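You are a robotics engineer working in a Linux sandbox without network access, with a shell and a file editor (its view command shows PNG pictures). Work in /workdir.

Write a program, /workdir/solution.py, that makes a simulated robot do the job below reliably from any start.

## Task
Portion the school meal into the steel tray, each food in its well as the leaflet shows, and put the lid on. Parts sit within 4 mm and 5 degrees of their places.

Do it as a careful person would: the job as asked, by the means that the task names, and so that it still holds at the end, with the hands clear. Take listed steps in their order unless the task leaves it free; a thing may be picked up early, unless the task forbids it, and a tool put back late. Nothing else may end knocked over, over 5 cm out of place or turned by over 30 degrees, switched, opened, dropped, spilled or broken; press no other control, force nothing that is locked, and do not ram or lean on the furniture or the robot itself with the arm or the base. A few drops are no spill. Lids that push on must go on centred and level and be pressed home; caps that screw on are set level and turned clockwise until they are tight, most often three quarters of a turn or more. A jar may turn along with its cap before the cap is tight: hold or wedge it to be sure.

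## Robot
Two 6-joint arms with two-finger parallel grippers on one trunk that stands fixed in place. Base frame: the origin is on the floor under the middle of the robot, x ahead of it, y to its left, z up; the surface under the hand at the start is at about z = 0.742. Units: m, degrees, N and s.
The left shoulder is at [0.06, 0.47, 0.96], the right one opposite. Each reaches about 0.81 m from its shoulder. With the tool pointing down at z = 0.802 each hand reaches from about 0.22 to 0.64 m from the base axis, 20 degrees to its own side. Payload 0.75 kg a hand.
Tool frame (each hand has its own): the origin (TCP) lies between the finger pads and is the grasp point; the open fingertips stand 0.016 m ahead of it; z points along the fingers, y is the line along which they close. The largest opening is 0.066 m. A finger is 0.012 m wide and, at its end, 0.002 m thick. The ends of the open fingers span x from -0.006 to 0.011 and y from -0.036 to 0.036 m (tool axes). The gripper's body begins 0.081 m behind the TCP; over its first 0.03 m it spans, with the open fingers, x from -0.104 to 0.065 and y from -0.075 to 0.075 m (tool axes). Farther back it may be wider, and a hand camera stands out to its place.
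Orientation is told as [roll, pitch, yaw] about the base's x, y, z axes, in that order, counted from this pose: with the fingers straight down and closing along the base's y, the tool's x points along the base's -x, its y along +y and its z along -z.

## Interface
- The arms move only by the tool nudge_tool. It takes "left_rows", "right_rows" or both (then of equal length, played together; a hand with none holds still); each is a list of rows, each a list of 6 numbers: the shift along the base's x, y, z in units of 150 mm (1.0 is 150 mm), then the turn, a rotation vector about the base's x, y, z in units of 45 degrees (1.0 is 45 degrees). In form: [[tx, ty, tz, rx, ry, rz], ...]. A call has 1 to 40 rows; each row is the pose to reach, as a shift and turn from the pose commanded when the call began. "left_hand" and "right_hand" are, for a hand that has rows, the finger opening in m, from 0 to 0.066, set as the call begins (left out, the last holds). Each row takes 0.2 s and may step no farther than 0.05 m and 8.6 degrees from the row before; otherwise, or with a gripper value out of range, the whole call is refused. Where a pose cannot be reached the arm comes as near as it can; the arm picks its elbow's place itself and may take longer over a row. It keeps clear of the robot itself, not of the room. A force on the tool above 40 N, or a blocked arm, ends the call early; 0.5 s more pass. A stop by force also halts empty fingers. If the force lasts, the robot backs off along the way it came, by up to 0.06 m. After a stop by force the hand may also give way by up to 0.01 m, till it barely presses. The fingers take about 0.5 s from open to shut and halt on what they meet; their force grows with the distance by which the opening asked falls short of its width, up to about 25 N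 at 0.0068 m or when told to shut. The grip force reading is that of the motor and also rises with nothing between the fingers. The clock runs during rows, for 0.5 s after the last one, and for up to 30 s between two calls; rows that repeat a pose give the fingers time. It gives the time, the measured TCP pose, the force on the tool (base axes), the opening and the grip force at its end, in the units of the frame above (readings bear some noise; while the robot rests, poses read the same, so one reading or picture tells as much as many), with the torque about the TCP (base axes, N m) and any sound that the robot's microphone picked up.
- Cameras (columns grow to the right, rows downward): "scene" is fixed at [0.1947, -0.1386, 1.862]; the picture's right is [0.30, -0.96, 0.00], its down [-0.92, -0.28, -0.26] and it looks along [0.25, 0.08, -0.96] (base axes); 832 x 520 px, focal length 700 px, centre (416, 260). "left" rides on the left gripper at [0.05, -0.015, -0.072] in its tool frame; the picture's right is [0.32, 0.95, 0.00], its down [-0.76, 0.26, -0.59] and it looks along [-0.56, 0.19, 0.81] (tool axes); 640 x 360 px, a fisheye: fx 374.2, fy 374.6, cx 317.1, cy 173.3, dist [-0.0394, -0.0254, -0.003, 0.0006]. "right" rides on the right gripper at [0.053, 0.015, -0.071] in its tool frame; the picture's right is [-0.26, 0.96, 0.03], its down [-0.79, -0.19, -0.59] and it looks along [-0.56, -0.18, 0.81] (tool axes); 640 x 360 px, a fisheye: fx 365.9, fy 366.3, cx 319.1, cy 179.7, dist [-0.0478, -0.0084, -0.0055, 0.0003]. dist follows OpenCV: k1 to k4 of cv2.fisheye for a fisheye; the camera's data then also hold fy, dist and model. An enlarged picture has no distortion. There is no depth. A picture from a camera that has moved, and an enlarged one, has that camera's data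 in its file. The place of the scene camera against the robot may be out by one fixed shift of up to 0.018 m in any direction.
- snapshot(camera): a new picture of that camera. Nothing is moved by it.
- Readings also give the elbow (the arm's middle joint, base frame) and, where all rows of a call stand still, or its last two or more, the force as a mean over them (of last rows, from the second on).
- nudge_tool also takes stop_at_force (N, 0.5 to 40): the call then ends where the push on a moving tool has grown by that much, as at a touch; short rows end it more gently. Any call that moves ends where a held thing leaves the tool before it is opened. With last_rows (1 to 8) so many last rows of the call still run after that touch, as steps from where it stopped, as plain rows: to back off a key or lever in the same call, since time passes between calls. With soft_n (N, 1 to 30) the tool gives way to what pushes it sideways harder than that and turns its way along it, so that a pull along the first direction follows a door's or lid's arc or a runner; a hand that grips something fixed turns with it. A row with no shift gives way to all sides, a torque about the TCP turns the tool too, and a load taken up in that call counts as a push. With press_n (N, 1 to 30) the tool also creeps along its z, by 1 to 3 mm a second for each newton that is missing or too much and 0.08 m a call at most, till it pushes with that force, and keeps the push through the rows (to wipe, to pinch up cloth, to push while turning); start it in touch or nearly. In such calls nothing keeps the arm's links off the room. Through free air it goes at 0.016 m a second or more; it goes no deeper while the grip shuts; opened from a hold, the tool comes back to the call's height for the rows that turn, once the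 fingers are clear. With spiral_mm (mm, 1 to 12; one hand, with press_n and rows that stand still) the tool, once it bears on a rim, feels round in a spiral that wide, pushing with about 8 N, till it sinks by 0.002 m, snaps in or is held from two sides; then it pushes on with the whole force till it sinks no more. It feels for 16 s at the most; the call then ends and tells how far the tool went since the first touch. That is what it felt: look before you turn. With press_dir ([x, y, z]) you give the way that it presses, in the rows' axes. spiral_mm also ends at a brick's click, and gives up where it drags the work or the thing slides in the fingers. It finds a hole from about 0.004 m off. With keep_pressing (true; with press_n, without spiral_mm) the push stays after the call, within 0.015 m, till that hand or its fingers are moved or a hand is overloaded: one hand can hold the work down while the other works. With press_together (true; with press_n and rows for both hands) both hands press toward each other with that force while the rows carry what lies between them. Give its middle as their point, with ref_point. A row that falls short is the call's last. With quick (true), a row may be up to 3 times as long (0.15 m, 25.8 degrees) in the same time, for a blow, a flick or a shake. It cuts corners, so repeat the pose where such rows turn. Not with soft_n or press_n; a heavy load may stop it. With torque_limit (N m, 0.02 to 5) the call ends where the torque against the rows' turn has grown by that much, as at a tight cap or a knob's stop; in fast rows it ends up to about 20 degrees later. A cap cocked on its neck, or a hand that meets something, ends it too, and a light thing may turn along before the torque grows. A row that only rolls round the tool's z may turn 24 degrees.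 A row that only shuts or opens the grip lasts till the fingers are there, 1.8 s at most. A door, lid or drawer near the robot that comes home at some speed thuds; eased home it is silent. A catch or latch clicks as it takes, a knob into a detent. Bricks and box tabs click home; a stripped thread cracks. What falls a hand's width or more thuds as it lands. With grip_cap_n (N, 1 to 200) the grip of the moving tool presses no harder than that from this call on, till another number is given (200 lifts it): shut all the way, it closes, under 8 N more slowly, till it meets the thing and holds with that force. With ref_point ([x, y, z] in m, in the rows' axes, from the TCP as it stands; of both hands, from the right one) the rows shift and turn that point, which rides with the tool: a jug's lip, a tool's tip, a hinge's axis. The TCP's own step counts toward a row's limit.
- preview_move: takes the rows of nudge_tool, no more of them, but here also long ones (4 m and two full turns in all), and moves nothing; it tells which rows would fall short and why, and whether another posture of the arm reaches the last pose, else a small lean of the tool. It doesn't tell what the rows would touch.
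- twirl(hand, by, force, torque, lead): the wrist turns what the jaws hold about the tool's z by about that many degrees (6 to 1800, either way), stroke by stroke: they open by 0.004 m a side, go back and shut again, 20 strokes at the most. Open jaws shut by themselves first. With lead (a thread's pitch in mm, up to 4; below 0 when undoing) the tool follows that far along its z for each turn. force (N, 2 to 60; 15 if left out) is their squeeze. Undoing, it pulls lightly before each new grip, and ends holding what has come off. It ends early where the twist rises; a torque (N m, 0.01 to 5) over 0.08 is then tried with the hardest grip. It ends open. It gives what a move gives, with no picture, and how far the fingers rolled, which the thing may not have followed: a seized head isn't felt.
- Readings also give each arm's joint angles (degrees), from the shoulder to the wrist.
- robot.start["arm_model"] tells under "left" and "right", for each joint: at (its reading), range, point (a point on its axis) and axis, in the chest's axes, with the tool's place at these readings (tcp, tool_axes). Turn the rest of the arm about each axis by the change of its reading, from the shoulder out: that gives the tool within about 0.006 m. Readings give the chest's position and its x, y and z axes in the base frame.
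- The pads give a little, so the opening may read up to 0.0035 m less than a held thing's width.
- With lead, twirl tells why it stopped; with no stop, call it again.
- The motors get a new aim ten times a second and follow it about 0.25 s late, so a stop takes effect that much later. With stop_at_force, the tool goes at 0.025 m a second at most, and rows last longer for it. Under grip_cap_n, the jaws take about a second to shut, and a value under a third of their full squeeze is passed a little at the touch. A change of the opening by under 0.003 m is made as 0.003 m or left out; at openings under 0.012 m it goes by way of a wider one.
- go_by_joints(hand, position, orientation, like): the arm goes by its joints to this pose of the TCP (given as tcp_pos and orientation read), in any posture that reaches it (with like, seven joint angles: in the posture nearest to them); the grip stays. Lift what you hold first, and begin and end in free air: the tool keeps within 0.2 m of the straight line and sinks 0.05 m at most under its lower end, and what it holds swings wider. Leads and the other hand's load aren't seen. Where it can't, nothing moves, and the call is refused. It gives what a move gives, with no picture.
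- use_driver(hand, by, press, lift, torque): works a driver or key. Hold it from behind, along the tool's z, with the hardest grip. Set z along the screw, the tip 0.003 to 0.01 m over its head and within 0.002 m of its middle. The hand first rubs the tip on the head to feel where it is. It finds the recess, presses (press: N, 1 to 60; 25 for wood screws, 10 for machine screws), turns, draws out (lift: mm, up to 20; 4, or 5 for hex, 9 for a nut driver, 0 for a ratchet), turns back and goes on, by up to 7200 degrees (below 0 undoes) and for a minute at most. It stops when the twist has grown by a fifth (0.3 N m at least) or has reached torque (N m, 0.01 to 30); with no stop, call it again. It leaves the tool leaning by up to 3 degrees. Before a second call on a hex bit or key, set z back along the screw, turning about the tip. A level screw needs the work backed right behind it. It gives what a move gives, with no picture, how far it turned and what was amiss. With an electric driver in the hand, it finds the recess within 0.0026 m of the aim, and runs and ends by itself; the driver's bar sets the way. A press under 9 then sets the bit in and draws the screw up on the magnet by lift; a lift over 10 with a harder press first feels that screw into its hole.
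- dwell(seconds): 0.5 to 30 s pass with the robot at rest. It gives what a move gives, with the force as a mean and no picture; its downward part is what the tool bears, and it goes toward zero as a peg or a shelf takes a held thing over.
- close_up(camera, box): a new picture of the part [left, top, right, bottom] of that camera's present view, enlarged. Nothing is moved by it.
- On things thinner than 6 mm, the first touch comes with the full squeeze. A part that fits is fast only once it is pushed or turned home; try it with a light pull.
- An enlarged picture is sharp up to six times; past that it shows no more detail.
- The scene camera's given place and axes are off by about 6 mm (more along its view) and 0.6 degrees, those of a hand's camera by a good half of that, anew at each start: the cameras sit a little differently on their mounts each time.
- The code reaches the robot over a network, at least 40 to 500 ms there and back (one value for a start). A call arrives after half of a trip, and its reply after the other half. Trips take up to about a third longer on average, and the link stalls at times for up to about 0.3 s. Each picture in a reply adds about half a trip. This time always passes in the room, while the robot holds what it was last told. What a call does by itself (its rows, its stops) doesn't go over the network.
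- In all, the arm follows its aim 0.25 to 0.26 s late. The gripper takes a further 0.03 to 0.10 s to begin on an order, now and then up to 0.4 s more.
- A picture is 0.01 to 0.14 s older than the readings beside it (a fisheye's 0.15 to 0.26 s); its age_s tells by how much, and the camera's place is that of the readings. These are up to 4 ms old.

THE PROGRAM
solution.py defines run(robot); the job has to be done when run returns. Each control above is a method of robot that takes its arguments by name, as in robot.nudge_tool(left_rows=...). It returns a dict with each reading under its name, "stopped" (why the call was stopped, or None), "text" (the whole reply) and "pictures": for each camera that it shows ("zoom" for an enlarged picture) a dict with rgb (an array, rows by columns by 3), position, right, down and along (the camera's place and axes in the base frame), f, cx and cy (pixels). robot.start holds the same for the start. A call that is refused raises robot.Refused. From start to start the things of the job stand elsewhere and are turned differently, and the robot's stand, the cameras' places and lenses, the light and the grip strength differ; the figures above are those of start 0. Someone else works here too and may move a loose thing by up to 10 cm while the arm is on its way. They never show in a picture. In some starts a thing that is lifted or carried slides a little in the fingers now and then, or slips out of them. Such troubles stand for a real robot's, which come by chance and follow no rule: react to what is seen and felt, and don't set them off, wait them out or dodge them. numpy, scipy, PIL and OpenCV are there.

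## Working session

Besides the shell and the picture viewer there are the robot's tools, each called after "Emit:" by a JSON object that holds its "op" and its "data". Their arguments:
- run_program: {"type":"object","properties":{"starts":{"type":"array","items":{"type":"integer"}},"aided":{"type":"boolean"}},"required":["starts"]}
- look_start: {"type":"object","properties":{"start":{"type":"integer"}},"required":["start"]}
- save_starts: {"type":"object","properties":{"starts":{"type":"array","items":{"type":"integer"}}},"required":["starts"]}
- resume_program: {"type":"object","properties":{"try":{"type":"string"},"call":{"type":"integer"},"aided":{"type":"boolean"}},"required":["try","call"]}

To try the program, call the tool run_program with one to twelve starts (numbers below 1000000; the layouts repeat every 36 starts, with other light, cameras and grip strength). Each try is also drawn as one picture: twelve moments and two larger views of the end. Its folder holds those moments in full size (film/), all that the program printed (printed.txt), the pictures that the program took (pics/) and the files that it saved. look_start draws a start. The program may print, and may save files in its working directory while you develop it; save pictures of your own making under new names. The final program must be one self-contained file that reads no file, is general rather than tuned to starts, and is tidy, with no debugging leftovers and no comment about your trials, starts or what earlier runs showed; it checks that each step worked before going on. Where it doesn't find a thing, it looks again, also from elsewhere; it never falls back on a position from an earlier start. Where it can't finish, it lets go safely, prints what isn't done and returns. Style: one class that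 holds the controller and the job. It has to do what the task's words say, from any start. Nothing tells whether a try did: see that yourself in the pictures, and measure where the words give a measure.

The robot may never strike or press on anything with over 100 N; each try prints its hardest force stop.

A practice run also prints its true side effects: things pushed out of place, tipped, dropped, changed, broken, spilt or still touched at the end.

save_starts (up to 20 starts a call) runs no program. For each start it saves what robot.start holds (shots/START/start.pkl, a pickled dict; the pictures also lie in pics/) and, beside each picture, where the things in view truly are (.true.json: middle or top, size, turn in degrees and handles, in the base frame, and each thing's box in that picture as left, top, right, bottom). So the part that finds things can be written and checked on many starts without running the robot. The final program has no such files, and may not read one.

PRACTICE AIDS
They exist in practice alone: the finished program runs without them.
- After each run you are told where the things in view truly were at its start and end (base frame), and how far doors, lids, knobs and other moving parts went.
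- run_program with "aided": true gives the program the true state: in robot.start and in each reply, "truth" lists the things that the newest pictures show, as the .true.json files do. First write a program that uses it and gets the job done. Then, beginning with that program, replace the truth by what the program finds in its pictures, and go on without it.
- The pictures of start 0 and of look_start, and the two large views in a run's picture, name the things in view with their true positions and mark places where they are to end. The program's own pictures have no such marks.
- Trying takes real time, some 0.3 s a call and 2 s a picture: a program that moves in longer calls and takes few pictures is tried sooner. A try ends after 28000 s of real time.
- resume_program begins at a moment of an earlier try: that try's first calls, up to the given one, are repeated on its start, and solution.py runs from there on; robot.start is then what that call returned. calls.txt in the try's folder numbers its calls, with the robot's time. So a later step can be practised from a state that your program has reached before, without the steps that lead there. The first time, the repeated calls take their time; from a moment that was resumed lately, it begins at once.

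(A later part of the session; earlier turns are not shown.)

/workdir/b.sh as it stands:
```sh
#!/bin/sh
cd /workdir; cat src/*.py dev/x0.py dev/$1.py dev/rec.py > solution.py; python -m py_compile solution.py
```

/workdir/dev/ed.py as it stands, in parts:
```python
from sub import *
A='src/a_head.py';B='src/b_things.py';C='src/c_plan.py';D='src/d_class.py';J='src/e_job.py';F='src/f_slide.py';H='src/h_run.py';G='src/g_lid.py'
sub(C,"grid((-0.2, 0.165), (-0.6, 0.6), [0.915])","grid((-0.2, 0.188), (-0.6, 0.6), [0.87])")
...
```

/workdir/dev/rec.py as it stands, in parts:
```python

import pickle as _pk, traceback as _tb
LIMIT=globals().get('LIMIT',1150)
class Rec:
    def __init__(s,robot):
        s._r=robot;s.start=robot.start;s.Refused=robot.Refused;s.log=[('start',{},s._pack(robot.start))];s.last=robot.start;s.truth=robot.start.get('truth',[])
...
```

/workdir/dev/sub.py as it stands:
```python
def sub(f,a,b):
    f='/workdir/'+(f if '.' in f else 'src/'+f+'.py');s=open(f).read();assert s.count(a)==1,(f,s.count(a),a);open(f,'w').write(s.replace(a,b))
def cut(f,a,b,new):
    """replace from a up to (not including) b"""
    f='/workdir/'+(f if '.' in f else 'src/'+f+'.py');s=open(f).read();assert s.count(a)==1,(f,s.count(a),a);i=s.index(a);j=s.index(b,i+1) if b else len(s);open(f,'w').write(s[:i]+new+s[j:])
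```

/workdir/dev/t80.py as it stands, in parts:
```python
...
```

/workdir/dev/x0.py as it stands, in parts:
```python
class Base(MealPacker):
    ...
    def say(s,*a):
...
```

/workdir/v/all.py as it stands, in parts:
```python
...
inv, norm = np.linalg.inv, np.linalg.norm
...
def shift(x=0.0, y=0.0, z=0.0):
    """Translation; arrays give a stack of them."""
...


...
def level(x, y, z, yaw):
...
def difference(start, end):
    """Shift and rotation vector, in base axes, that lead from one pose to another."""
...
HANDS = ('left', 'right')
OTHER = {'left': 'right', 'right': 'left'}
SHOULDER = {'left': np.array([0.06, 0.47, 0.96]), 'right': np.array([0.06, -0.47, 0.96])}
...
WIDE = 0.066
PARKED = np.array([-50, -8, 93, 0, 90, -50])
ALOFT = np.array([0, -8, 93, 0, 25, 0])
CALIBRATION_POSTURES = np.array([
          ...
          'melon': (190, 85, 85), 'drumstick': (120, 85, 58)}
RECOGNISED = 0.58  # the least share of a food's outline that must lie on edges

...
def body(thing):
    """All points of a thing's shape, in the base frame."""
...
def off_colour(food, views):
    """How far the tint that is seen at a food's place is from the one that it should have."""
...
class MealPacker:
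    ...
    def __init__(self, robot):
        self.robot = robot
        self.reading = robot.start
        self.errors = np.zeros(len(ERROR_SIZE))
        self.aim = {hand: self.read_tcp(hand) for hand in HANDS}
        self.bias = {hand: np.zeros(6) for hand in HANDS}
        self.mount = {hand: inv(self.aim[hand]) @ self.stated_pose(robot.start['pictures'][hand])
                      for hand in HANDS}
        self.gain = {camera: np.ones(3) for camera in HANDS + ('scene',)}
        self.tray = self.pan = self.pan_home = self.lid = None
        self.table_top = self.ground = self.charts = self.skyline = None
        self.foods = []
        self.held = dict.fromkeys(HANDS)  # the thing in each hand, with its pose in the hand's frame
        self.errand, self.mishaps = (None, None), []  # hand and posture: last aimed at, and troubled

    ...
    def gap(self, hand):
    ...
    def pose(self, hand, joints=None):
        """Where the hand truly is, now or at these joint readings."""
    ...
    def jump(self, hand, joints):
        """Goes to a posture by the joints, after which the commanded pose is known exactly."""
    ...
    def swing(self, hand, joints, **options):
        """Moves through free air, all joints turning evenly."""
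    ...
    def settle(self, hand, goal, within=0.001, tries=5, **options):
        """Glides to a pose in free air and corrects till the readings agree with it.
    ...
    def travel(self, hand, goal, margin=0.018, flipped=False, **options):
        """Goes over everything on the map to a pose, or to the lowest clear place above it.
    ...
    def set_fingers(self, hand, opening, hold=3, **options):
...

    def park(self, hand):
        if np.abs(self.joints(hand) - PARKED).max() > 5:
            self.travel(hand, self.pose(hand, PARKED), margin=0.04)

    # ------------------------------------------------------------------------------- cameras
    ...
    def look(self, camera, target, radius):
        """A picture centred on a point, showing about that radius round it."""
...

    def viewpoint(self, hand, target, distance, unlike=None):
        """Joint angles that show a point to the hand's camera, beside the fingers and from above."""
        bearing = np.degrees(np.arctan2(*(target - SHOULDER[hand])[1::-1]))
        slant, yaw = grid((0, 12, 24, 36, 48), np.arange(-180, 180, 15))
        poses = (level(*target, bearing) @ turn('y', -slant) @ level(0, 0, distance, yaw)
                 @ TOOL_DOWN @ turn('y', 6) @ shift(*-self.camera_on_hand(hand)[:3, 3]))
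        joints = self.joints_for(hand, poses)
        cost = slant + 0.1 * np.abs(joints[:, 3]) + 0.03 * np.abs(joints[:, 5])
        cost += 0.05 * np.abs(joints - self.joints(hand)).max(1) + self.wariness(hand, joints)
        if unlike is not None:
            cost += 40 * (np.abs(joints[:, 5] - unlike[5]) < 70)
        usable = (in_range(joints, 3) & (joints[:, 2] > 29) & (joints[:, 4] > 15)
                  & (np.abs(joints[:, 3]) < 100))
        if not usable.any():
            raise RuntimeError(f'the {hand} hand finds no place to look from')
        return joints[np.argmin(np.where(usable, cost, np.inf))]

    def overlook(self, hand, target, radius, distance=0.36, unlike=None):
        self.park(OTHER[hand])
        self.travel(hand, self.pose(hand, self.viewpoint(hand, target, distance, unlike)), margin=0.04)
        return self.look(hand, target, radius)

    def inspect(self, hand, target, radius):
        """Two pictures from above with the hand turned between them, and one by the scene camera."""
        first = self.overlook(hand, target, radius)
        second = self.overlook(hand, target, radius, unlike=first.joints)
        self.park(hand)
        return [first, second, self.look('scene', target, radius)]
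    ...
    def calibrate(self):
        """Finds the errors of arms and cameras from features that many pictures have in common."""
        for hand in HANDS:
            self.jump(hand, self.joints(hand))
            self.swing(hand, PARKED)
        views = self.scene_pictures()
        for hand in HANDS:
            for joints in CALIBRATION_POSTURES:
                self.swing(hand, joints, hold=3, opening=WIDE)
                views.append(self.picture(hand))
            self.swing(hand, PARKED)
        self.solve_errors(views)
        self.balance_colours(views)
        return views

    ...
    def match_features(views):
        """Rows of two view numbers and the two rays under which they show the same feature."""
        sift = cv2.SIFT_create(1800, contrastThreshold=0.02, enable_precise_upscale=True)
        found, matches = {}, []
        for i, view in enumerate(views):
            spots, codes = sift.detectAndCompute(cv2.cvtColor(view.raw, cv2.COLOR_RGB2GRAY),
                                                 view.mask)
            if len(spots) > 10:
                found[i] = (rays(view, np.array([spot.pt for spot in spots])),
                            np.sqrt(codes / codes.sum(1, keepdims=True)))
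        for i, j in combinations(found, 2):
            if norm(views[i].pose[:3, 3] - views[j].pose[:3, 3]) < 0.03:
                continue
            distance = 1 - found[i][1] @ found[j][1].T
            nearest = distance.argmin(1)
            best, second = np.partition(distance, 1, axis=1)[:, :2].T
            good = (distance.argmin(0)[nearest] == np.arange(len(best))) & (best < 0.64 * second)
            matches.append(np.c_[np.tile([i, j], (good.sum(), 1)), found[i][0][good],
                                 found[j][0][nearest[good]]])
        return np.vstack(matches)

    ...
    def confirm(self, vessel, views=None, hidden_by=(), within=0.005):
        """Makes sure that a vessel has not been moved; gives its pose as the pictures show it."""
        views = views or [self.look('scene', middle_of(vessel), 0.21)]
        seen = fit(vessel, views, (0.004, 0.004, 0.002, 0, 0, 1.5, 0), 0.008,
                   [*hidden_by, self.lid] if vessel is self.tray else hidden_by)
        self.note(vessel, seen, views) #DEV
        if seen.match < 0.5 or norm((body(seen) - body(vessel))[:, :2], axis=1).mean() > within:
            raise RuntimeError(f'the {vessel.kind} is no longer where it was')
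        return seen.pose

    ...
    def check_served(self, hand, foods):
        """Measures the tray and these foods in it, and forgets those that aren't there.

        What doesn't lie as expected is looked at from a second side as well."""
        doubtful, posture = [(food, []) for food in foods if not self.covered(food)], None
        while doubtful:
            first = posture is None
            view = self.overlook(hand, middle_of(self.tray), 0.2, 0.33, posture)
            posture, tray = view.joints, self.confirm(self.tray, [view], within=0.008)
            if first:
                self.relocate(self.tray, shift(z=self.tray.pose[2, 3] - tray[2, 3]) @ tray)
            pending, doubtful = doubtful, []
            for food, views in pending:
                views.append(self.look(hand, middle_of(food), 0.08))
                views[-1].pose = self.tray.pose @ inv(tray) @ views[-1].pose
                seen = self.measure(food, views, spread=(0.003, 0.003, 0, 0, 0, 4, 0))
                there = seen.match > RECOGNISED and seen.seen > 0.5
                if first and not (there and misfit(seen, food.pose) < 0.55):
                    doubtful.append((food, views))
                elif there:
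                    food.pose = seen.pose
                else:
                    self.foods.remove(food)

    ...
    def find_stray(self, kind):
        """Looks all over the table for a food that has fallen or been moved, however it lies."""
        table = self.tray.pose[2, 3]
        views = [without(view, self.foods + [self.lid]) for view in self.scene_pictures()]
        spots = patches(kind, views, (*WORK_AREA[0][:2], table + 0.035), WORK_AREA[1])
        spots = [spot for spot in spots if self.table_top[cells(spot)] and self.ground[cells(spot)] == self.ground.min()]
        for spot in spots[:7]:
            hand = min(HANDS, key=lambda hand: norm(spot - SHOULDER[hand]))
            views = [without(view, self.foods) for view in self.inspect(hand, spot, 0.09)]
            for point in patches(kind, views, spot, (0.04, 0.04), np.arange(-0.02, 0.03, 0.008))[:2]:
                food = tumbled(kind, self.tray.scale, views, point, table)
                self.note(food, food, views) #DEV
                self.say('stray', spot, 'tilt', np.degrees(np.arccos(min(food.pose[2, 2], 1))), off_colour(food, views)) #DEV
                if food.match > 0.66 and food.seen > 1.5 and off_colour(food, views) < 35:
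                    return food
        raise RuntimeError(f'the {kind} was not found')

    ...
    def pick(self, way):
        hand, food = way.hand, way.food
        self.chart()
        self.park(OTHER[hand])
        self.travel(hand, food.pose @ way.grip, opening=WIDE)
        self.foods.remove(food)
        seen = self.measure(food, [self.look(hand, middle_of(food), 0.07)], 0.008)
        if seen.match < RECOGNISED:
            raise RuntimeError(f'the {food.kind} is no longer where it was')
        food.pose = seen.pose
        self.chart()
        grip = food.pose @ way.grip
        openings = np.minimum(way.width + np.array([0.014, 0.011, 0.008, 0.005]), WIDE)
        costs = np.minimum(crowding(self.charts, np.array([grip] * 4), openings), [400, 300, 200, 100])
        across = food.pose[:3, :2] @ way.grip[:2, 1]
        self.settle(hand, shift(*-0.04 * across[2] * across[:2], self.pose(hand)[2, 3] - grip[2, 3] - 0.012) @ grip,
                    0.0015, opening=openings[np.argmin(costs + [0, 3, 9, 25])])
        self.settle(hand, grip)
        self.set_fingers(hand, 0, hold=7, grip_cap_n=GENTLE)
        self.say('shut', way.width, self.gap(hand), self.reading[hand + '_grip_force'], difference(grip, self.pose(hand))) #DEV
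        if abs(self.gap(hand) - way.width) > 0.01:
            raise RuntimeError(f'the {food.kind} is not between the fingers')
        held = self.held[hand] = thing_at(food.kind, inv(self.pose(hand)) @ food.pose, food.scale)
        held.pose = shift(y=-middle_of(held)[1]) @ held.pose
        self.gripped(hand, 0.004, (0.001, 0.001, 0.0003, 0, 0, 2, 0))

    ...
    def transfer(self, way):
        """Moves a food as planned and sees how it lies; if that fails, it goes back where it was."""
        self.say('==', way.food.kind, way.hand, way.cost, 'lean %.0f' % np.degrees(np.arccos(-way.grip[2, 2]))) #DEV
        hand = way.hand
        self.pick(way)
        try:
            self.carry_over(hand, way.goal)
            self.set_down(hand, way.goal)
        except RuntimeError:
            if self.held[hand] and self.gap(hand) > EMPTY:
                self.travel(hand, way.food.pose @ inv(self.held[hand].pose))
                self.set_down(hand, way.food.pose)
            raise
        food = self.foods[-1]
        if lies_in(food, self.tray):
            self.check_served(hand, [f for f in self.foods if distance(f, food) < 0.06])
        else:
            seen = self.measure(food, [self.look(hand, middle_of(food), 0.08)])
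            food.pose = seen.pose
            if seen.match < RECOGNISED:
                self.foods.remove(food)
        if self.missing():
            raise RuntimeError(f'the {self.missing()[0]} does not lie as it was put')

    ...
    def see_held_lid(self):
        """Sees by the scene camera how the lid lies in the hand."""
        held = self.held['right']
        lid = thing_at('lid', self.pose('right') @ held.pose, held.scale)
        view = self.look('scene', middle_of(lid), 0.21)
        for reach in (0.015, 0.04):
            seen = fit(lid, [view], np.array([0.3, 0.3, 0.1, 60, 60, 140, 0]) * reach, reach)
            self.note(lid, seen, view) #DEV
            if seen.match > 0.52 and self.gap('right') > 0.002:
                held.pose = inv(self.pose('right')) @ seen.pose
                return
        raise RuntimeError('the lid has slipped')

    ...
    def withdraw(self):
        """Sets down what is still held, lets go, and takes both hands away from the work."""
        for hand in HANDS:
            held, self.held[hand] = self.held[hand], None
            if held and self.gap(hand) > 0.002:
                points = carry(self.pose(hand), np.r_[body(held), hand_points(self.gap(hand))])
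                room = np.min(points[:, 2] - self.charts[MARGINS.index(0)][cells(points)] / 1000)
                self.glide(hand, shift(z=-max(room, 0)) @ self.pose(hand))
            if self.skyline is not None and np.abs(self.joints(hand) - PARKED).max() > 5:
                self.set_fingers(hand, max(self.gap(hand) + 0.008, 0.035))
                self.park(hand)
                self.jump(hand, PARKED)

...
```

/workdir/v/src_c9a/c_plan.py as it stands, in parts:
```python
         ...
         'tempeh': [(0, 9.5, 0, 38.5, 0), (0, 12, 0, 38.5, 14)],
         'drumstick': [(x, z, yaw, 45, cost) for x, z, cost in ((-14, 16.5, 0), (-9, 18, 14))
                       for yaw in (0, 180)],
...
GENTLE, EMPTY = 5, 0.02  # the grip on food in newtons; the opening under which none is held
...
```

```bash
cd /workdir/dev; grep -n "PARKED" ../src/*.py x*.py w.py | cut -c1-120; cat > e_.py <<'E'
from sub import *
sub('a_head',"PARKED = np.array([-50, -8, 93, 0, 90, -50])\n","PARKED, PARKED_BACK = np.array([[-50, -8, 93, 0, 90, -50], [-105, -8, 93, 0, 90, -50]])\n")
sub('d_class',"        self.tray = self.pan = self.pan_home","""        eye = robot.start['pictures']['scene']['position']  # an arm on its side keeps out of its view
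        self.parking = {hand: PARKED_BACK if eye[1] / SHOULDER[hand][1] > 1.35 else PARKED
                        for hand in HANDS}
        self.tray = self.pan = self.pan_home""")
sub('d_class',"""    def park(self, hand):
        if np.abs(self.joints(hand) - PARKED).max() > 5:
            self.travel(hand, self.pose(hand, PARKED), margin=0.04)
""","""    def parked(self, hand):
        return np.abs(self.joints(hand) - self.parking[hand]).max() < 5

    def park(self, hand):
        if not self.parked(hand):
            self.travel(hand, self.pose(hand, self.parking[hand]), margin=0.04)
""")
sub('d_class',"""            self.swing(hand, PARKED)
        views =""","""            self.swing(hand, self.parking[hand])
        views =""")
sub('d_class',"            self.swing(hand, PARKED)\n","            self.swing(hand, self.parking[hand])\n")
sub('h_run',"np.abs(self.joints(hand) - PARKED).max() > 5:","not self.parked(hand):")
sub('h_run',"self.jump(hand, PARKED)","self.jump(hand, self.parking[hand])")
# confirm
sub('e_job','''        """Makes sure that a vessel has not been moved; gives its pose as the pictures show it."""
''','''        """Makes sure that a vessel has not been moved; gives its pose as the pictures show it.

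        The test eases with each mishap, lest a poor view should halt the job for good."""
''')
sub('e_job',"""        if seen.match < 0.5 or norm((body(seen) - body(vessel))[:, :2], axis=1).mean() > within:
""","""        moved = norm((body(seen) - body(vessel))[:, :2], axis=1).mean()
        ease = 1 + len(self.mishaps) / 4
        if seen.seen > 0.15 and (seen.match < 0.3 + 0.2 / ease or moved > within * ease):
""")
sub('e_job',"there = seen.match > RECOGNISED and seen.seen > 0.5","""there = (seen.match > (FAINT if food.kind == 'rice' else RECOGNISED) and seen.seen > 0.5
                         and off_colour(seen, views) < 42)""")
sub('b_things',"RECOGNISED = 0.58  # the least share of a food's outline that must lie on edges","# The least share of a food's outline that must lie on edges; less will do for rice against steel.\nRECOGNISED, FAINT = 0.58, 0.45")
# parallax for strays
sub('d_class',"""    def overlook(self, hand, target, radius, distance=0.36, unlike=None):
        self.park(OTHER[hand])
        self.travel(hand, self.pose(hand, self.viewpoint(hand, target, distance, unlike)), margin=0.04)
        return self.look(hand, target, radius)

    def inspect(self, hand, target, radius):
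        \"\"\"Two pictures from above with the hand turned between them, and one by the scene camera.\"\"\"
        first = self.overlook(hand, target, radius)
        second = self.overlook(hand, target, radius, unlike=first.joints)
""","""    def overlook(self, hand, target, radius, height=0.36, unlike=None, aside=0.0):
        self.park(OTHER[hand])
        joints = self.viewpoint(hand, target + aside, height, unlike)
        self.travel(hand, self.pose(hand, joints), margin=0.04)
        return self.look(hand, target, radius)

    def inspect(self, hand, target, radius, apart=0.0):
        \"\"\"Two pictures from above with the hand turned between them, and one by the scene camera.\"\"\"
        aside = np.cross(target - SHOULDER[hand], [0, 0, 1])
        aside *= apart / 2 / norm(aside)
        first = self.overlook(hand, target, radius, aside=aside)
        second = self.overlook(hand, target, radius, unlike=first.joints, aside=-aside)
""")
sub('d_class',"def viewpoint(self, hand, target, distance, unlike=None)","def viewpoint(self, hand, target, height, unlike=None)")
sub('d_class',"level(0, 0, distance, yaw)","level(0, 0, height, yaw)")
cut('d_class',"            distance = 1 - found","            matches.append","""            apart = 1 - found[i][1] @ found[j][1].T
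            nearest = apart.argmin(1)
            best, second = np.partition(apart, 1, axis=1)[:, :2].T
            good = (apart.argmin(0)[nearest] == np.arange(len(best))) & (best < 0.64 * second)
""")
sub('e_job',"self.inspect(hand, spot, 0.09)","self.inspect(hand, spot, 0.09, 0.13)")
# regrip
sub('e_job',"""        self.settle(hand, shift(*-0.04 * across[2] * across[:2], self.pose(hand)[2, 3] - grip[2, 3] - 0.012) @ grip,
                    0.0015, opening=openings[np.argmin(costs + [0, 3, 9, 25])])
        self.settle(hand, grip)
        self.set_fingers(hand, 0, hold=7, grip_cap_n=GENTLE)
        self.say('shut', way.width, self.gap(hand), self.reading[hand + '_grip_force'], difference(grip, self.pose(hand))) #DEV
""","""        opening = openings[np.argmin(costs + [0, 3, 9, 25])]
        above = shift(*-0.04 * across[2] * across[:2], self.pose(hand)[2, 3] - grip[2, 3] - 0.012)
        self.settle(hand, above @ grip, 0.0015, opening=opening)
        for lower in (0.0003, 0.001, 0.0015):  # a grip that is too high would slip off a round flank
            self.settle(hand, shift(z=-lower) @ grip, opening=opening)
            self.set_fingers(hand, 0, hold=7, grip_cap_n=GENTLE)
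            self.say('shut', way.width, self.gap(hand), self.reading[hand + '_grip_force'], difference(grip, self.pose(hand))) #DEV
            if self.pose(hand)[2, 3] < grip[2, 3] + 0.0018:
                break
            self.set_fingers(hand, opening)
""")
sub('e_job',"""        except RuntimeError:
            if self.held[hand] and self.gap(hand) > EMPTY:
""","""        except RuntimeError:
            self.reading = self.robot.dwell(seconds=1)
            if self.held[hand] and abs(self.gap(hand) - way.width) < 0.01:
""")
E
python e_.py; python t16.py 1 3 12 | cut -c1-150; sed -i 's/((-14, 16.5, 0), (-9, 18, 14))/((-14, 15.5, 0), (-14, 16.5, 8), (-9, 18, 24))/' ../src/c_plan.py; python t16.py 1 3 12 | cut -c1-150
```

```text
../src/a_head.py:98:PARKED = np.array([-50, -8, 93, 0, 90, -50])
../src/d_class.py:176:        if np.abs(self.joints(hand) - PARKED).max() > 5:
../src/d_class.py:177:            self.travel(hand, self.pose(hand, PARKED), margin=0.04)
../src/d_class.py:298:            self.swing(hand, PARKED)
../src/d_class.py:304:            self.swing(hand, PARKED)
../src/h_run.py:101:            if self.skyline is not None and np.abs(self.joints(hand) - PARKED).max() > 5:
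../src/h_run.py:104:                self.jump(hand, PARKED)
x3.py:5:        s.swing('left',PARKED)
1 r1 >r12 r0 >r12 r0 c2 >d38 d25 >m13 m0 >t20 t8 >t13 t0 13s lid 64 33 36
3 TRAY(-47,-37,0 r2) r1 r3 >r14 r2 c3 >d28 d15 >m25 m4 >t21 t8 t11 35s lid 133 14 21
12 r0 r4 >r13 r0 c12 >d40 d25 >m29 m4 >t21 t9 >t13 t0 13s lid 123 18 27
1 r1 >r12 r0 >r12 r0 c2 >d39 d26 >m13 m0 >t20 t8 >t13 t0 14s lid 64 33 36
3 TRAY(-47,-37,0 r2) r1 r3 >r14 r2 c3 >d36 d23 >m25 m4 >t21 t8 t11 39s lid 133 14 21
12 r0 r4 >r13 r0 c12 >d40 d25 >m29 m4 >t21 t9 >t13 t0 14s lid 123 18 27
```

```bash
cd /workdir/dev; cat > e_.py <<'E'
from sub import *
sub('e_job',"""            if self.pose(hand)[2, 3] < grip[2, 3] + 0.0018:
                break
            self.set_fingers(hand, opening)
""","""            if self.pose(hand)[2, 3] < grip[2, 3] + 0.0018:
                break
""")
sub('e_job',"""            self.settle(hand, shift(z=-lower) @ grip, opening=opening)
""","""            if self.gap(hand) < opening - 0.003:
                self.set_fingers(hand, opening)
            self.settle(hand, shift(z=-lower) @ grip)
""")
sub('g_lid',"""            if seen.match > 0.52 and self.gap('right') > 0.002:
""","""            if (seen.match > 0.52 or seen.seen < 0.15) and self.gap('right') > 0.002:
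""")
E
python e_.py; cd ..; ./b.sh x5
```

```text
(no output)
```

Emit:
{"op": "run_program", "data": {"starts": [299,35,12,400,2,27], "aided": true}}

```text
start 299: the program ran to its end; ended at 2748 s after 916 calls; force stops 0; side effects: none; picture: runs/042_start299/film.png
truly, at the start (base frame, m): school meal tray middle [0.421, -0.13, 0.768], turned 14.0 degrees; rice round middle [0.301, 0.311, 0.768], turned -155.0 degrees; rice round middle [0.356, 0.151, 0.768], turned -146.0 degrees; rice round middle [0.425, 0.17, 0.768], turned -136.0 degrees; tempeh block middle [0.39, 0.338, 0.758], turned -178.0 degrees; tempeh block middle [0.409, 0.262, 0.758], turned 22.0 degrees; fried drumstick middle [0.52, 0.304, 0.764], turned -179.0 degrees; corn cob piece middle [0.328, 0.237, 0.767], turned -167.0 degrees; watermelon piece middle [0.515, 0.211, 0.761], turned 21.0 degrees; school meal tray lid middle [0.534, -0.438, 0.8], turned 179.0 degrees; serving pan middle [0.424, 0.239, 0.757], turned -79.0 degrees
truly, at the end (base frame, m): school meal tray middle [0.428, -0.123, 0.768], turned 13.0 degrees; rice round middle [0.445, -0.017, 0.767], turned -22.0 degrees; rice round middle [0.458, -0.063, 0.767], turned 1.0 degrees; rice round middle [0.468, -0.111, 0.767], turned -112.0 degrees; tempeh block middle [0.381, -0.134, 0.773], turned -78.0 degrees; tempeh block middle [0.379, -0.133, 0.757], turned 101.0 degrees; fried drumstick middle [0.363, -0.048, 0.763], turned 103.0 degrees; corn cob piece middle [0.4, -0.218, 0.766], turned 139.0 degrees; watermelon piece middle [0.485, -0.191, 0.76], turned 15.0 degrees; school meal tray lid middle [0.43, -0.12, 0.792], turned -167.0 degrees
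Trouble: the pan is no longer where it was
Trouble: the pan is no longer where it was
Trouble: the pan is no longer where it was
Trouble: the pan is no longer where it was
The meal is packed.

start 35: the program ran to its end; ended at 2032 s after 718 calls; force stops 0; side effects: none; picture: runs/042_start35/film.png
truly, at the start (base frame, m): school meal tray middle [0.477, -0.246, 0.76], turned -5.0 degrees; rice round middle [0.43, 0.182, 0.761], turned -158.0 degrees; rice round middle [0.421, 0.077, 0.761], turned 138.0 degrees; rice round middle [0.427, 0.004, 0.761], turned 66.0 degrees; tempeh block middle [0.484, 0.19, 0.751], turned -84.0 degrees; tempeh block middle [0.501, 0.12, 0.751], turned -7.0 degrees; fried drumstick middle [0.59, 0.041, 0.757], turned 109.0 degrees; corn cob piece middle [0.511, 0.039, 0.76], turned -77.0 degrees; watermelon piece middle [0.605, 0.167, 0.754], turned -164.0 degrees; school meal tray lid middle [0.416, -0.62, 0.792], turned 32.0 degrees; serving pan middle [0.509, 0.106, 0.75], turned -90.0 degrees
truly, at the end (base frame, m): school meal tray middle [0.469, -0.246, 0.76], turned -6.0 degrees; rice round middle [0.52, -0.155, 0.76], turned -159.0 degrees; rice round middle [0.511, -0.248, 0.76], turned 164.0 degrees; rice round middle [0.515, -0.2, 0.76], turned 42.0 degrees; tempeh block middle [0.421, -0.241, 0.766], turned -96.0 degrees; tempeh block middle [0.42, -0.241, 0.75], turned -96.0 degrees; fried drumstick middle [0.431, -0.155, 0.756], turned 86.0 degrees; corn cob piece middle [0.413, -0.325, 0.759], turned -96.0 degrees; watermelon piece middle [0.501, -0.329, 0.753], turned -6.0 degrees; school meal tray lid middle [0.468, -0.244, 0.784], turned -6.0 degrees
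The meal is packed.

start 12: the program ran to its end; ended at 1884 s after 741 calls; force stops 0; side effects: none; picture: runs/042_start12/film.png
truly, at the start (base frame, m): school meal tray middle [0.512, -0.253, 0.754], turned 101.0 degrees; rice round middle [0.411, 0.126, 0.754], turned -6.0 degrees; rice round middle [0.413, 0.064, 0.754], turned -170.0 degrees; rice round middle [0.42, -0.026, 0.754], turned -96.0 degrees; tempeh block middle [0.497, 0.139, 0.744], turned -8.0 degrees; tempeh block middle [0.511, 0.066, 0.744], turned -76.0 degrees; fried drumstick middle [0.58, 0.113, 0.751], turned 20.0 degrees; corn cob piece middle [0.523, -0.019, 0.753], turned -149.0 degrees; watermelon piece middle [0.593, 0.031, 0.747], turned -52.0 degrees; school meal tray lid middle [0.438, -0.574, 0.788], turned -88.0 degrees; serving pan middle [0.518, 0.066, 0.742], turned -85.0 degrees
truly, at the end (base frame, m): school meal tray middle [0.508, -0.244, 0.754], turned 99.0 degrees; rice round middle [0.4, -0.217, 0.754], turned 118.0 degrees; rice round middle [0.495, -0.201, 0.754], turned 140.0 degrees; rice round middle [0.45, -0.209, 0.754], turned -123.0 degrees; tempeh block middle [0.516, -0.296, 0.743], turned -171.0 degrees; tempeh block middle [0.516, -0.294, 0.76], turned -170.0 degrees; fried drumstick middle [0.427, -0.31, 0.75], turned -172.0 degrees; corn cob piece middle [0.604, -0.279, 0.753], turned -160.0 degrees; watermelon piece middle [0.586, -0.187, 0.747], turned 100.0 degrees; school meal tray lid middle [0.509, -0.242, 0.779], turned -81.0 degrees
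Trouble: the pan is no longer where it was
The meal is packed.

start 400: the program ran to its end; ended at 2790 s after 890 calls; force stops 0; side effects: none; picture: runs/042_start400/film.png
truly, at the start (base frame, m): school meal tray middle [0.499, -0.202, 0.768], turned 16.0 degrees; rice round middle [0.392, 0.105, 0.769], turned 165.0 degrees; rice round middle [0.274, 0.242, 0.769], turned -49.0 degrees; rice round middle [0.326, 0.064, 0.769], turned 67.0 degrees; tempeh block middle [0.348, 0.233, 0.759], turned -116.0 degrees; tempeh block middle [0.388, 0.176, 0.759], turned 103.0 degrees; fried drumstick middle [0.46, 0.241, 0.765], turned 61.0 degrees; corn cob piece middle [0.299, 0.165, 0.768], turned -46.0 degrees; watermelon piece middle [0.501, 0.174, 0.762], turned -109.0 degrees; school meal tray lid middle [0.579, -0.515, 0.801], turned -57.0 degrees; serving pan middle [0.387, 0.176, 0.758], turned -73.0 degrees; leaflet middle [0.748, -0.061, 0.889], turned -76.0 degrees; serving glove box middle [0.703, 0.345, 0.852], turned 46.0 degrees
truly, at the end (base frame, m): school meal tray middle [0.438, -0.193, 0.768], turned 14.0 degrees; rice round middle [0.477, -0.181, 0.768], turned -155.0 degrees; rice round middle [0.456, -0.088, 0.768], turned 85.0 degrees; rice round middle [0.466, -0.133, 0.768], turned 35.0 degrees; tempeh block middle [0.39, -0.205, 0.774], turned 102.0 degrees; tempeh block middle [0.389, -0.205, 0.758], turned -77.0 degrees; fried drumstick middle [0.368, -0.119, 0.764], turned 102.0 degrees; corn cob piece middle [0.409, -0.288, 0.767], turned -154.0 degrees; watermelon piece middle [0.497, -0.262, 0.761], turned 14.0 degrees; school meal tray lid middle [0.436, -0.195, 0.793], turned 14.0 degrees
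Trouble: the pan is no longer where it was
Trouble: the pan is no longer where it was
The meal is packed.

start 2: the program ran to its end; ended at 2394 s after 830 calls; force stops 0; side effects: none; picture: runs/042_start2/film.png
truly, at the start (base frame, m): school meal tray middle [0.593, -0.12, 0.768], turned -64.0 degrees; rice round middle [0.362, 0.231, 0.769], turned -65.0 degrees; rice round middle [0.351, 0.123, 0.769], turned -179.0 degrees; rice round middle [0.377, 0.051, 0.769], turned -37.0 degrees; tempeh block middle [0.437, 0.239, 0.759], turned -47.0 degrees; tempeh block middle [0.449, 0.168, 0.759], turned 152.0 degrees; fried drumstick middle [0.589, 0.154, 0.765], turned 119.0 degrees; corn cob piece middle [0.492, 0.113, 0.768], turned 27.0 degrees; watermelon piece middle [0.527, 0.262, 0.762], turned 177.0 degrees; school meal tray lid middle [0.741, -0.439, 0.799], turned -24.0 degrees; serving pan middle [0.468, 0.173, 0.758], turned -73.0 degrees
truly, at the end (base frame, m): school meal tray middle [0.509, -0.166, 0.768], turned 22.0 degrees; rice round middle [0.51, -0.064, 0.767], turned -61.0 degrees; rice round middle [0.546, -0.149, 0.767], turned -125.0 degrees; rice round middle [0.526, -0.106, 0.767], turned -66.0 degrees; tempeh block middle [0.464, -0.184, 0.773], turned -69.0 degrees; tempeh block middle [0.464, -0.186, 0.758], turned 109.0 degrees; fried drumstick middle [0.435, -0.106, 0.764], turned 112.0 degrees; corn cob piece middle [0.495, -0.26, 0.767], turned 10.0 degrees; watermelon piece middle [0.576, -0.224, 0.761], turned 23.0 degrees; school meal tray lid middle [0.742, -0.44, 0.799], turned -21.0 degrees
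Trouble: the lid has slipped
Trouble: the lid has slipped
Trouble: the lid has slipped
Trouble: the lid has slipped
Trouble: the lid has slipped
Trouble: the lid has slipped
Not done: putting the lid on

start 27: the program ran to its end; ended at 2233 s after 823 calls; force stops 0; side effects: none; picture: runs/042_start27/film.png
truly, at the start (base frame, m): school meal tray middle [0.529, -0.293, 0.768], turned 138.0 degrees; rice round middle [0.416, 0.17, 0.767], turned -166.0 degrees; rice round middle [0.399, 0.114, 0.767], turned 76.0 degrees; rice round middle [0.415, 0.025, 0.767], turned -172.0 degrees; tempeh block middle [0.489, 0.212, 0.757], turned -161.0 degrees; tempeh block middle [0.482, 0.129, 0.757], turned 134.0 degrees; fried drumstick middle [0.59, 0.098, 0.764], turned 105.0 degrees; corn cob piece middle [0.532, 0.064, 0.766], turned -62.0 degrees; watermelon piece middle [0.573, 0.207, 0.761], turned -99.0 degrees; school meal tray lid middle [0.559, -0.555, 0.8], turned -13.0 degrees; serving pan middle [0.508, 0.128, 0.755], turned -78.0 degrees
truly, at the end (base frame, m): school meal tray middle [0.465, -0.243, 0.768], turned 139.0 degrees; rice round middle [0.369, -0.29, 0.767], turned -176.0 degrees; rice round middle [0.43, -0.219, 0.767], turned 82.0 degrees; rice round middle [0.399, -0.255, 0.767], turned 162.0 degrees; tempeh block middle [0.502, -0.276, 0.773], turned -132.0 degrees; tempeh block middle [0.503, -0.277, 0.757], turned 49.0 degrees; fried drumstick middle [0.444, -0.341, 0.764], turned -130.0 degrees; corn cob piece middle [0.56, -0.21, 0.766], turned 137.0 degrees; watermelon piece middle [0.488, -0.155, 0.76], turned 138.0 degrees; school meal tray lid middle [0.465, -0.246, 0.792], turned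 -41.0 degrees
The meal is packed.
```

```bash
cd /workdir/dev; python score.py ../runs/040_start{301,303,316,318} ../runs/042* 2>&1 | tail -1; python score.py runs/040_start{301,303,316,318} runs/042_start{299,35,12,400,2,27}; sed -i "s/for d in sorted(.*/for d in sys.argv[1:]:/" t80.py; python t80.py runs/042_start{299,35,12,400,2,27}; cd ..; for s in 299 12 400; do grep -B3 TROUBLE runs/042_start$s/say.txt | grep "see pan" | cut -c1-110; done; for s in 299 35 12 400 2 27; do echo $s; awk '/ under /{f=1} f' runs/042_start$s/say.txt | grep -E "see lid|hooked| out |home|pushed" | sed 's/, /,/g; s/-0\.0/0/g' | cut -c1-120 | head -9; done
```

```text
FileNotFoundError: [Errno 2] No such file or directory: '../runs/040_start301/log.pkl'
040_start301 r1.6 r1.6 r0.4 c1.0 t1.9/0 t2.7/1 m1.0/1 d1.5/0 l2.2/1
040_start303 r1.0 r0.7 r1.3 c2.2 t1.6/1 t1.2/0 m2.7/2 d0.7/0 l2.2/0
040_start316 r1.6 r3.4 r1.8 c1.4 t2.1/1 t0.4/2 m1.4/1 d0.4/3 l0.0/0
040_start318 r1.4 r1.0 r0.7 c2.3 t2.0/1 t2.4/0 m1.0/1 d3.4/1 l3.2/0
042_start299 r2.3 r0.3 r2.5 c1.4 t1.4/1 t0.9/2 m1.7/2 d1.8/0 l3.6/0
042_start35 r1.8 r2.6 r1.3 c1.3 t1.0/0 t1.2/0 m0.7/0 d0.8/2 l2.2/0
042_start12 r0.7 r0.9 r2.3 c1.9 t1.5/0 t1.2/1 m2.6/1 d2.8/1 l2.2/0
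042_start400 r3.5 r1.6 r1.3 c1.6 t0.9/2 t1.1/1 m1.5/0 d1.5/2 l2.8/0
042_start2 r2.0 r3.0 r2.8 c0.7 t1.2/1 t3.1/3 m1.7/1 d1.8/0 l359.7/43
042_start27 r1.7 r0.8 r1.0 c1.4 t0.3/1 t1.3/0 m1.8/1 d1.4/1 l3.0/0
rice 30 [-0.6  0.8  0. ] [1.2 0.9 0. ]
corn 10 [-0.5 -0.5  0. ] [0.7 1.2 0. ]
tempeh 20 [-0.9  0.3 -0.6] [0.8 1.  1.1]
melon 10 [-0.8  0.1  0.8] [1.  1.2 0.9]
drumstick 10 [-1.1  0.3  0.4] [0.8 1.2 1.4]
042_start299 [0.19 0.74 1.28] scene matches 1813 1041 hand 5268 tray 4.5 (0.1) m0.83 pan 5.9 (0.8) m0.99 lid 1.6 (0.1) m0.58
042_start35 [ 0.11 -1.08  1.41] scene matches 1926 978 hand 4369 tray 0.5 (0.2) m0.86 pan 6.0 (0.1) m0.79 lid 0.5 (0.1) m0.97
042_start12 [ 0.21 -1.09  1.83] scene matches 1867 818 hand 4948 tray 0.7 (0.3) m0.91 pan 4.1 (0.0) m0.86 lid 0.5 (0.2) m0.93
042_start400 [ 0.34 -0.97  1.59] scene matches 2295 1160 hand 6401 tray 0.4 (0.2) m0.93 pan 5.3 (0.5) m0.77 lid 0.5 (0.1) m0.99
042_start2 [-0.12  0.33  1.39] scene matches 1671 717 hand 3489 tray 0.8 (0.2) m0.84 pan 1.7 (0.3) m0.97 lid 1.7 (0.4) m0.81
042_start27 [ 0.5  -1.06  1.44] scene matches 1582 711 hand 4467 tray 1.7 (0.2) m0.71 pan 2.1 (0.3) m0.74 lid 1.0 (0.4) m0.83
120   see pan m0.90 s1.16 [1.6, -5.6, -0.3, 0.0, 0.0, 0.2] err [-2.2, 5.5, 2.2, 0.0, 0.0, -0.3]
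256   see pan m0.90 s1.16 [1.6, -6.2, -0.5, 0.0, 0.0, 0.3] err [-3.3, 5.8, 2.4, 0.0, 0.0, -0.4]
424   see pan m0.73 s1.23 [1.9, -8.1, -0.8, 0.0, 0.0, 0.3] err [-3.0, 7.9, 2.6, 0.0, 0.0, -0.3]
485   see pan m0.76 s1.46 [2.2, -8.5, -1.0, 0.0, 0.0, 0.3] err [-3.2, 8.1, 2.9, 0.0, 0.0, -0.4]
385   see pan m0.64 s1.02 [0.4, 8.3, -3.3, 0.0, 0.0, -0.0] err [-4.1, -7.6, 5.9, 0.0, 0.0, 0.5]
187   see pan m0.67 s0.94 [-1.6, 6.9, 1.7, 0.0, 0.0, -0.1] err [2.6, -5.7, 1.2, 0.0, 0.0, -0.2]
244   see pan m0.69 s0.89 [-1.7, 6.9, 1.7, 0.0, 0.0, -0.1] err [2.7, -5.6, 1.2, 0.0, 0.0, -0.2]
299
793   see lid m0.55 s0.96 [1.2,-3.7,-1.0,0.0,0.0,0.4] err [-1.1,4.8,-0.1,0.0,0.0,-0.6]
799   see lid m0.72 s0.82 [1.7,-6.8,1.1,1.9,-0.1,-1.5] err [-0.7,7.4,-0.1,11.0,0.0,0.7]
802   see lid m0.88 s0.84 [-0.9,0.1,-1.1,-0.9,0.6,0.7] err [-2.3,7.4,-1.3,18.0,0.0,0.2]
805   see lid m0.91 s0.84 [-0.2,-2.3,-1.0,-0.6,0.5,-0.8] err [-2.4,9.3,-0.9,17.0,0.0,0.5]
810 hooked [10.9,2.4,77.4,15.0,0,1.0] tray [0.0,0.0,0.0,0.0,0.0,0.6]
818   see lid m0.61 s1.00 [-3.8,-12.8,1.3,0.0,0.0,-0.8] err [-6.2,12.8,1.3,2.0,0.0,1.5]
819 out [2.4,9.7,41.4,2.0,0.0,0.0] tray [0.0,0.0,0.0,0.0,0.0,0.6]
830   see lid m0.82 s2.85 [-3.8,12.3,5.9,0.0,0.0,0.7] err [-2.5,0.6,-4.6,2.0,0.0,0.7]
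865 pushed [2.5,-2.6,39.4,0.0,0.0,0.0] tray [11.5,2.6,0.0,0.0,0.0,-0.4]
35
548   see lid m0.88 s0.75 [-1.9,-1.5,1.8,0.0,0.0,0] err [0.4,1.2,-2.8,0.0,0.0,-0.2]
554   see lid m0.91 s0.63 [-0.5,-1.3,0.7,1.3,-1.0,-1.2] err [-0.3,1.1,-1.7,11.0,0.0,-0.3]
557   see lid m0.80 s0.72 [1.9,1.9,0.2,-0.6,0.2,-1.3] err [2.0,-3.5,-2.4,24.0,0.0,-0.6]
561   see lid m0.83 s0.73 [0,-0.2,-0.1,-0.1,0.1,-0.1] err [2.1,-3.1,-1.8,23.0,0.0,-0.1]
567 hooked [-4.3,-8.4,77.3,22.0,0.0,0.0] tray [-5.0,-1.0,0.0,0.0,0.0,-0.4]
576   see lid m0.56 s0.88 [4.7,-1.3,1.5,0.0,0.0,-0.9] err [-0.7,-6.7,4.4,2.0,0.0,0.6]
577 out [-6.2,-9.6,44.3,2.0,0.0,0.0] tray [-5.0,-1.0,0.0,0.0,0.0,-0.4]
588   see lid m0.75 s2.98 [-2.0,-5.0,4.9,0.0,0.0,1.1] err [1.3,-1.7,-0.5,2.0,0.0,-0.5]
625 pushed [-4.3,2.6,41.3,1.0,0.0,0.0] tray [-13.7,5.3,0.0,0.0,0.0,-1.4]
12
660   see lid m0.95 s0.79 [0.4,0.2,0.1,0.0,0.0,0.1] err [3.7,0.0,-1.0,0.0,0.0,0.7]
666   see lid m0.99 s0.69 [-0.4,0.9,-0.6,-0.9,0.4,1.8] err [4.5,3.4,-4.8,12.0,0.0,1.2]
669   see lid m0.78 s0.56 [-0.7,-1.2,-0.3,0.7,0.5,0.7] err [1.9,5.6,-4.8,18.0,0.0,0.3]
672   see lid m0.75 s0.56 [0.4,0.4,-0.2,-0.2,0.1,0.0] err [0.8,4.9,-4.3,19.0,0.0,0]
677 hooked [-2.4,-8.7,71.1,17.0,0,0.0] tray [0.0,0.0,0.0,0.0,0.0,0.2]
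685   see lid m0.46 s0.53 [-3.8,29.7,0.3,0.0,0.0,-0.6] err [3.8,-27.7,0.3,0.0,0.0,0.8]
686 out [-0.3,-2.0,41.1,0.0,0,0.0] tray [0.0,0.0,0.0,0.0,0.0,0.2]
695   see lid m0.80 s2.84 [3.1,-28.7,2.0,0.0,0.0,0.7] err [0.7,1.0,-1.7,0.0,0.0,0.1]
737 home [-1.3,-1.8,41.1,0.0,0,0.0] tray [0.7,-1.0,0.0,0.0,0.0,0.2]
400
765   see lid m0.98 s0.88 [-0.4,-0.1,-0.2,0.0,0.0,-0.1] err [-0.4,-1.1,-0.2,0.0,0.0,0.1]
771   see lid m0.96 s0.86 [-0.1,-2.8,0.8,1.2,-1.6,0.1] err [0.5,-0.4,0.4,11.0,0.0,-0.5]
774   see lid m0.74 s0.24 [-9.4,-0.3,-0.3,0.5,0.4,0.8] err [8.6,2.9,0.0,20.0,0.0,-0.5]
778   see lid m0.78 s0.25 [0,0.0,0.0,0,0,0.3] err [8.7,2.7,0.7,20.0,0.0,-0.7]
784 hooked [8.0,-9.2,88.4,19.0,0.0,0.0] tray [0.0,-3.0,0.0,0.0,0.0,-0.4]
792   see lid m0.89 s0.28 [7.9,2.1,0.0,0.0,0.0,-0.4] err [0.1,-4.1,3.5,2.0,0.0,0.1]
793 out [-1.0,-8.0,42.4,2.0,0.0,0.0] tray [0.0,-3.0,0.0,0.0,0.0,-0.4]
801   see lid m0.71 s2.82 [-0.9,-4.4,5.0,0.0,0.0,-0.1] err [1.0,0.3,-1.5,2.0,0.0,0.2]
839 pushed [-2.4,2.7,40.4,0.0,0.0,0.0] tray [-10.0,-0.7,0.0,0.0,0.0,-0.4]
2
602   see lid m0.80 s1.00 [1.5,-0.7,-0.1,0.0,0.0,0] err [-4.4,-1.9,-1.0,0.0,0.0,-0.6]
608   see lid m0.37 s0.89 [1.3,-4.2,0.7,0.9,0.3,-1.1] err [-2.7,2.0,1.6,10.0,0.0,1.1]
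608   see lid m0.52 s0.89 [5.6,-4.8,0.6,2.0,-0.7,-0.9] err [-6.9,2.5,1.7,10.0,0.0,0.9]
611   see lid m0.40 s0.88 [-0.2,-3.7,-0.1,0.3,0.3,2.1] err [-6.5,5.2,0.4,18.0,0.0,-1.2]
611   see lid m0.40 s0.88 [0,-5.5,-2.5,0.5,1.3,0.8] err [-6.6,7.0,2.9,18.0,0.0,-0.1]
630   see lid m0.72 s3.00 [-0.1,0.6,0,0.0,0.0,1.3] err [-2.8,-2.2,-1.1,0.0,0.0,-0.9]
645   see lid m0.81 s1.00 [1.2,-0.6,-0.2,0.0,0.0,0] err [-3.9,-1.6,-0.9,0.0,0.0,-0.9]
651   see lid m0.40 s0.88 [0.2,-4.8,0.5,0.8,0.5,-2.0] err [-1.9,1.4,1.7,11.0,0.0,0.6]
651   see lid m0.58 s0.89 [6.0,-6.4,0.1,1.5,-1.0,-1.6] err [-7.7,3.1,2.2,11.0,0.0,0.3]
27
700   see lid m0.95 s0.96 [-0.6,-0.3,0.4,0.0,0.0,-0.1] err [-0.7,0.6,-3.4,0.0,0.0,0.4]
706   see lid m0.88 s0.84 [-0.1,-2.3,0.7,1.2,-1.1,-0.8] err [0.8,0.7,-2.0,11.0,0.0,-0.3]
709   see lid m0.80 s0.82 [2.7,-0.8,-0.3,-0.9,-1.1,-2.3] err [4.1,-1.6,-2.6,21.0,0.0,0.1]
713   see lid m0.83 s0.80 [-0.2,-0.5,-0.1,0,-0.1,-0.2] err [4.4,-1.0,-1.9,20.0,0.0,0.9]
719 hooked [-7.0,1.9,83.6,18.0,0,0.0] tray [-2.0,-3.0,0.0,0.0,0.0,0.6]
728   see lid m0.86 s0.89 [-0.2,5.9,0.1,0.0,0.0,-0.7] err [1.2,-5.9,3.2,1.0,0.0,0.3]
729 out [-4.2,0.3,42.6,1.0,0.0,-1.0] tray [-2.0,-3.0,0.0,0.0,0.0,0.6]
737   see lid m0.78 s2.90 [0.8,-6.7,5.0,0.0,0.0,0.7] err [0.4,0.8,-1.7,1.0,0.0,-0.4]
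774 pushed [2.3,2.0,39.6,0.0,0,0.0] tray [-8.6,-8.2,0.0,0.0,0.0,0.6]
```

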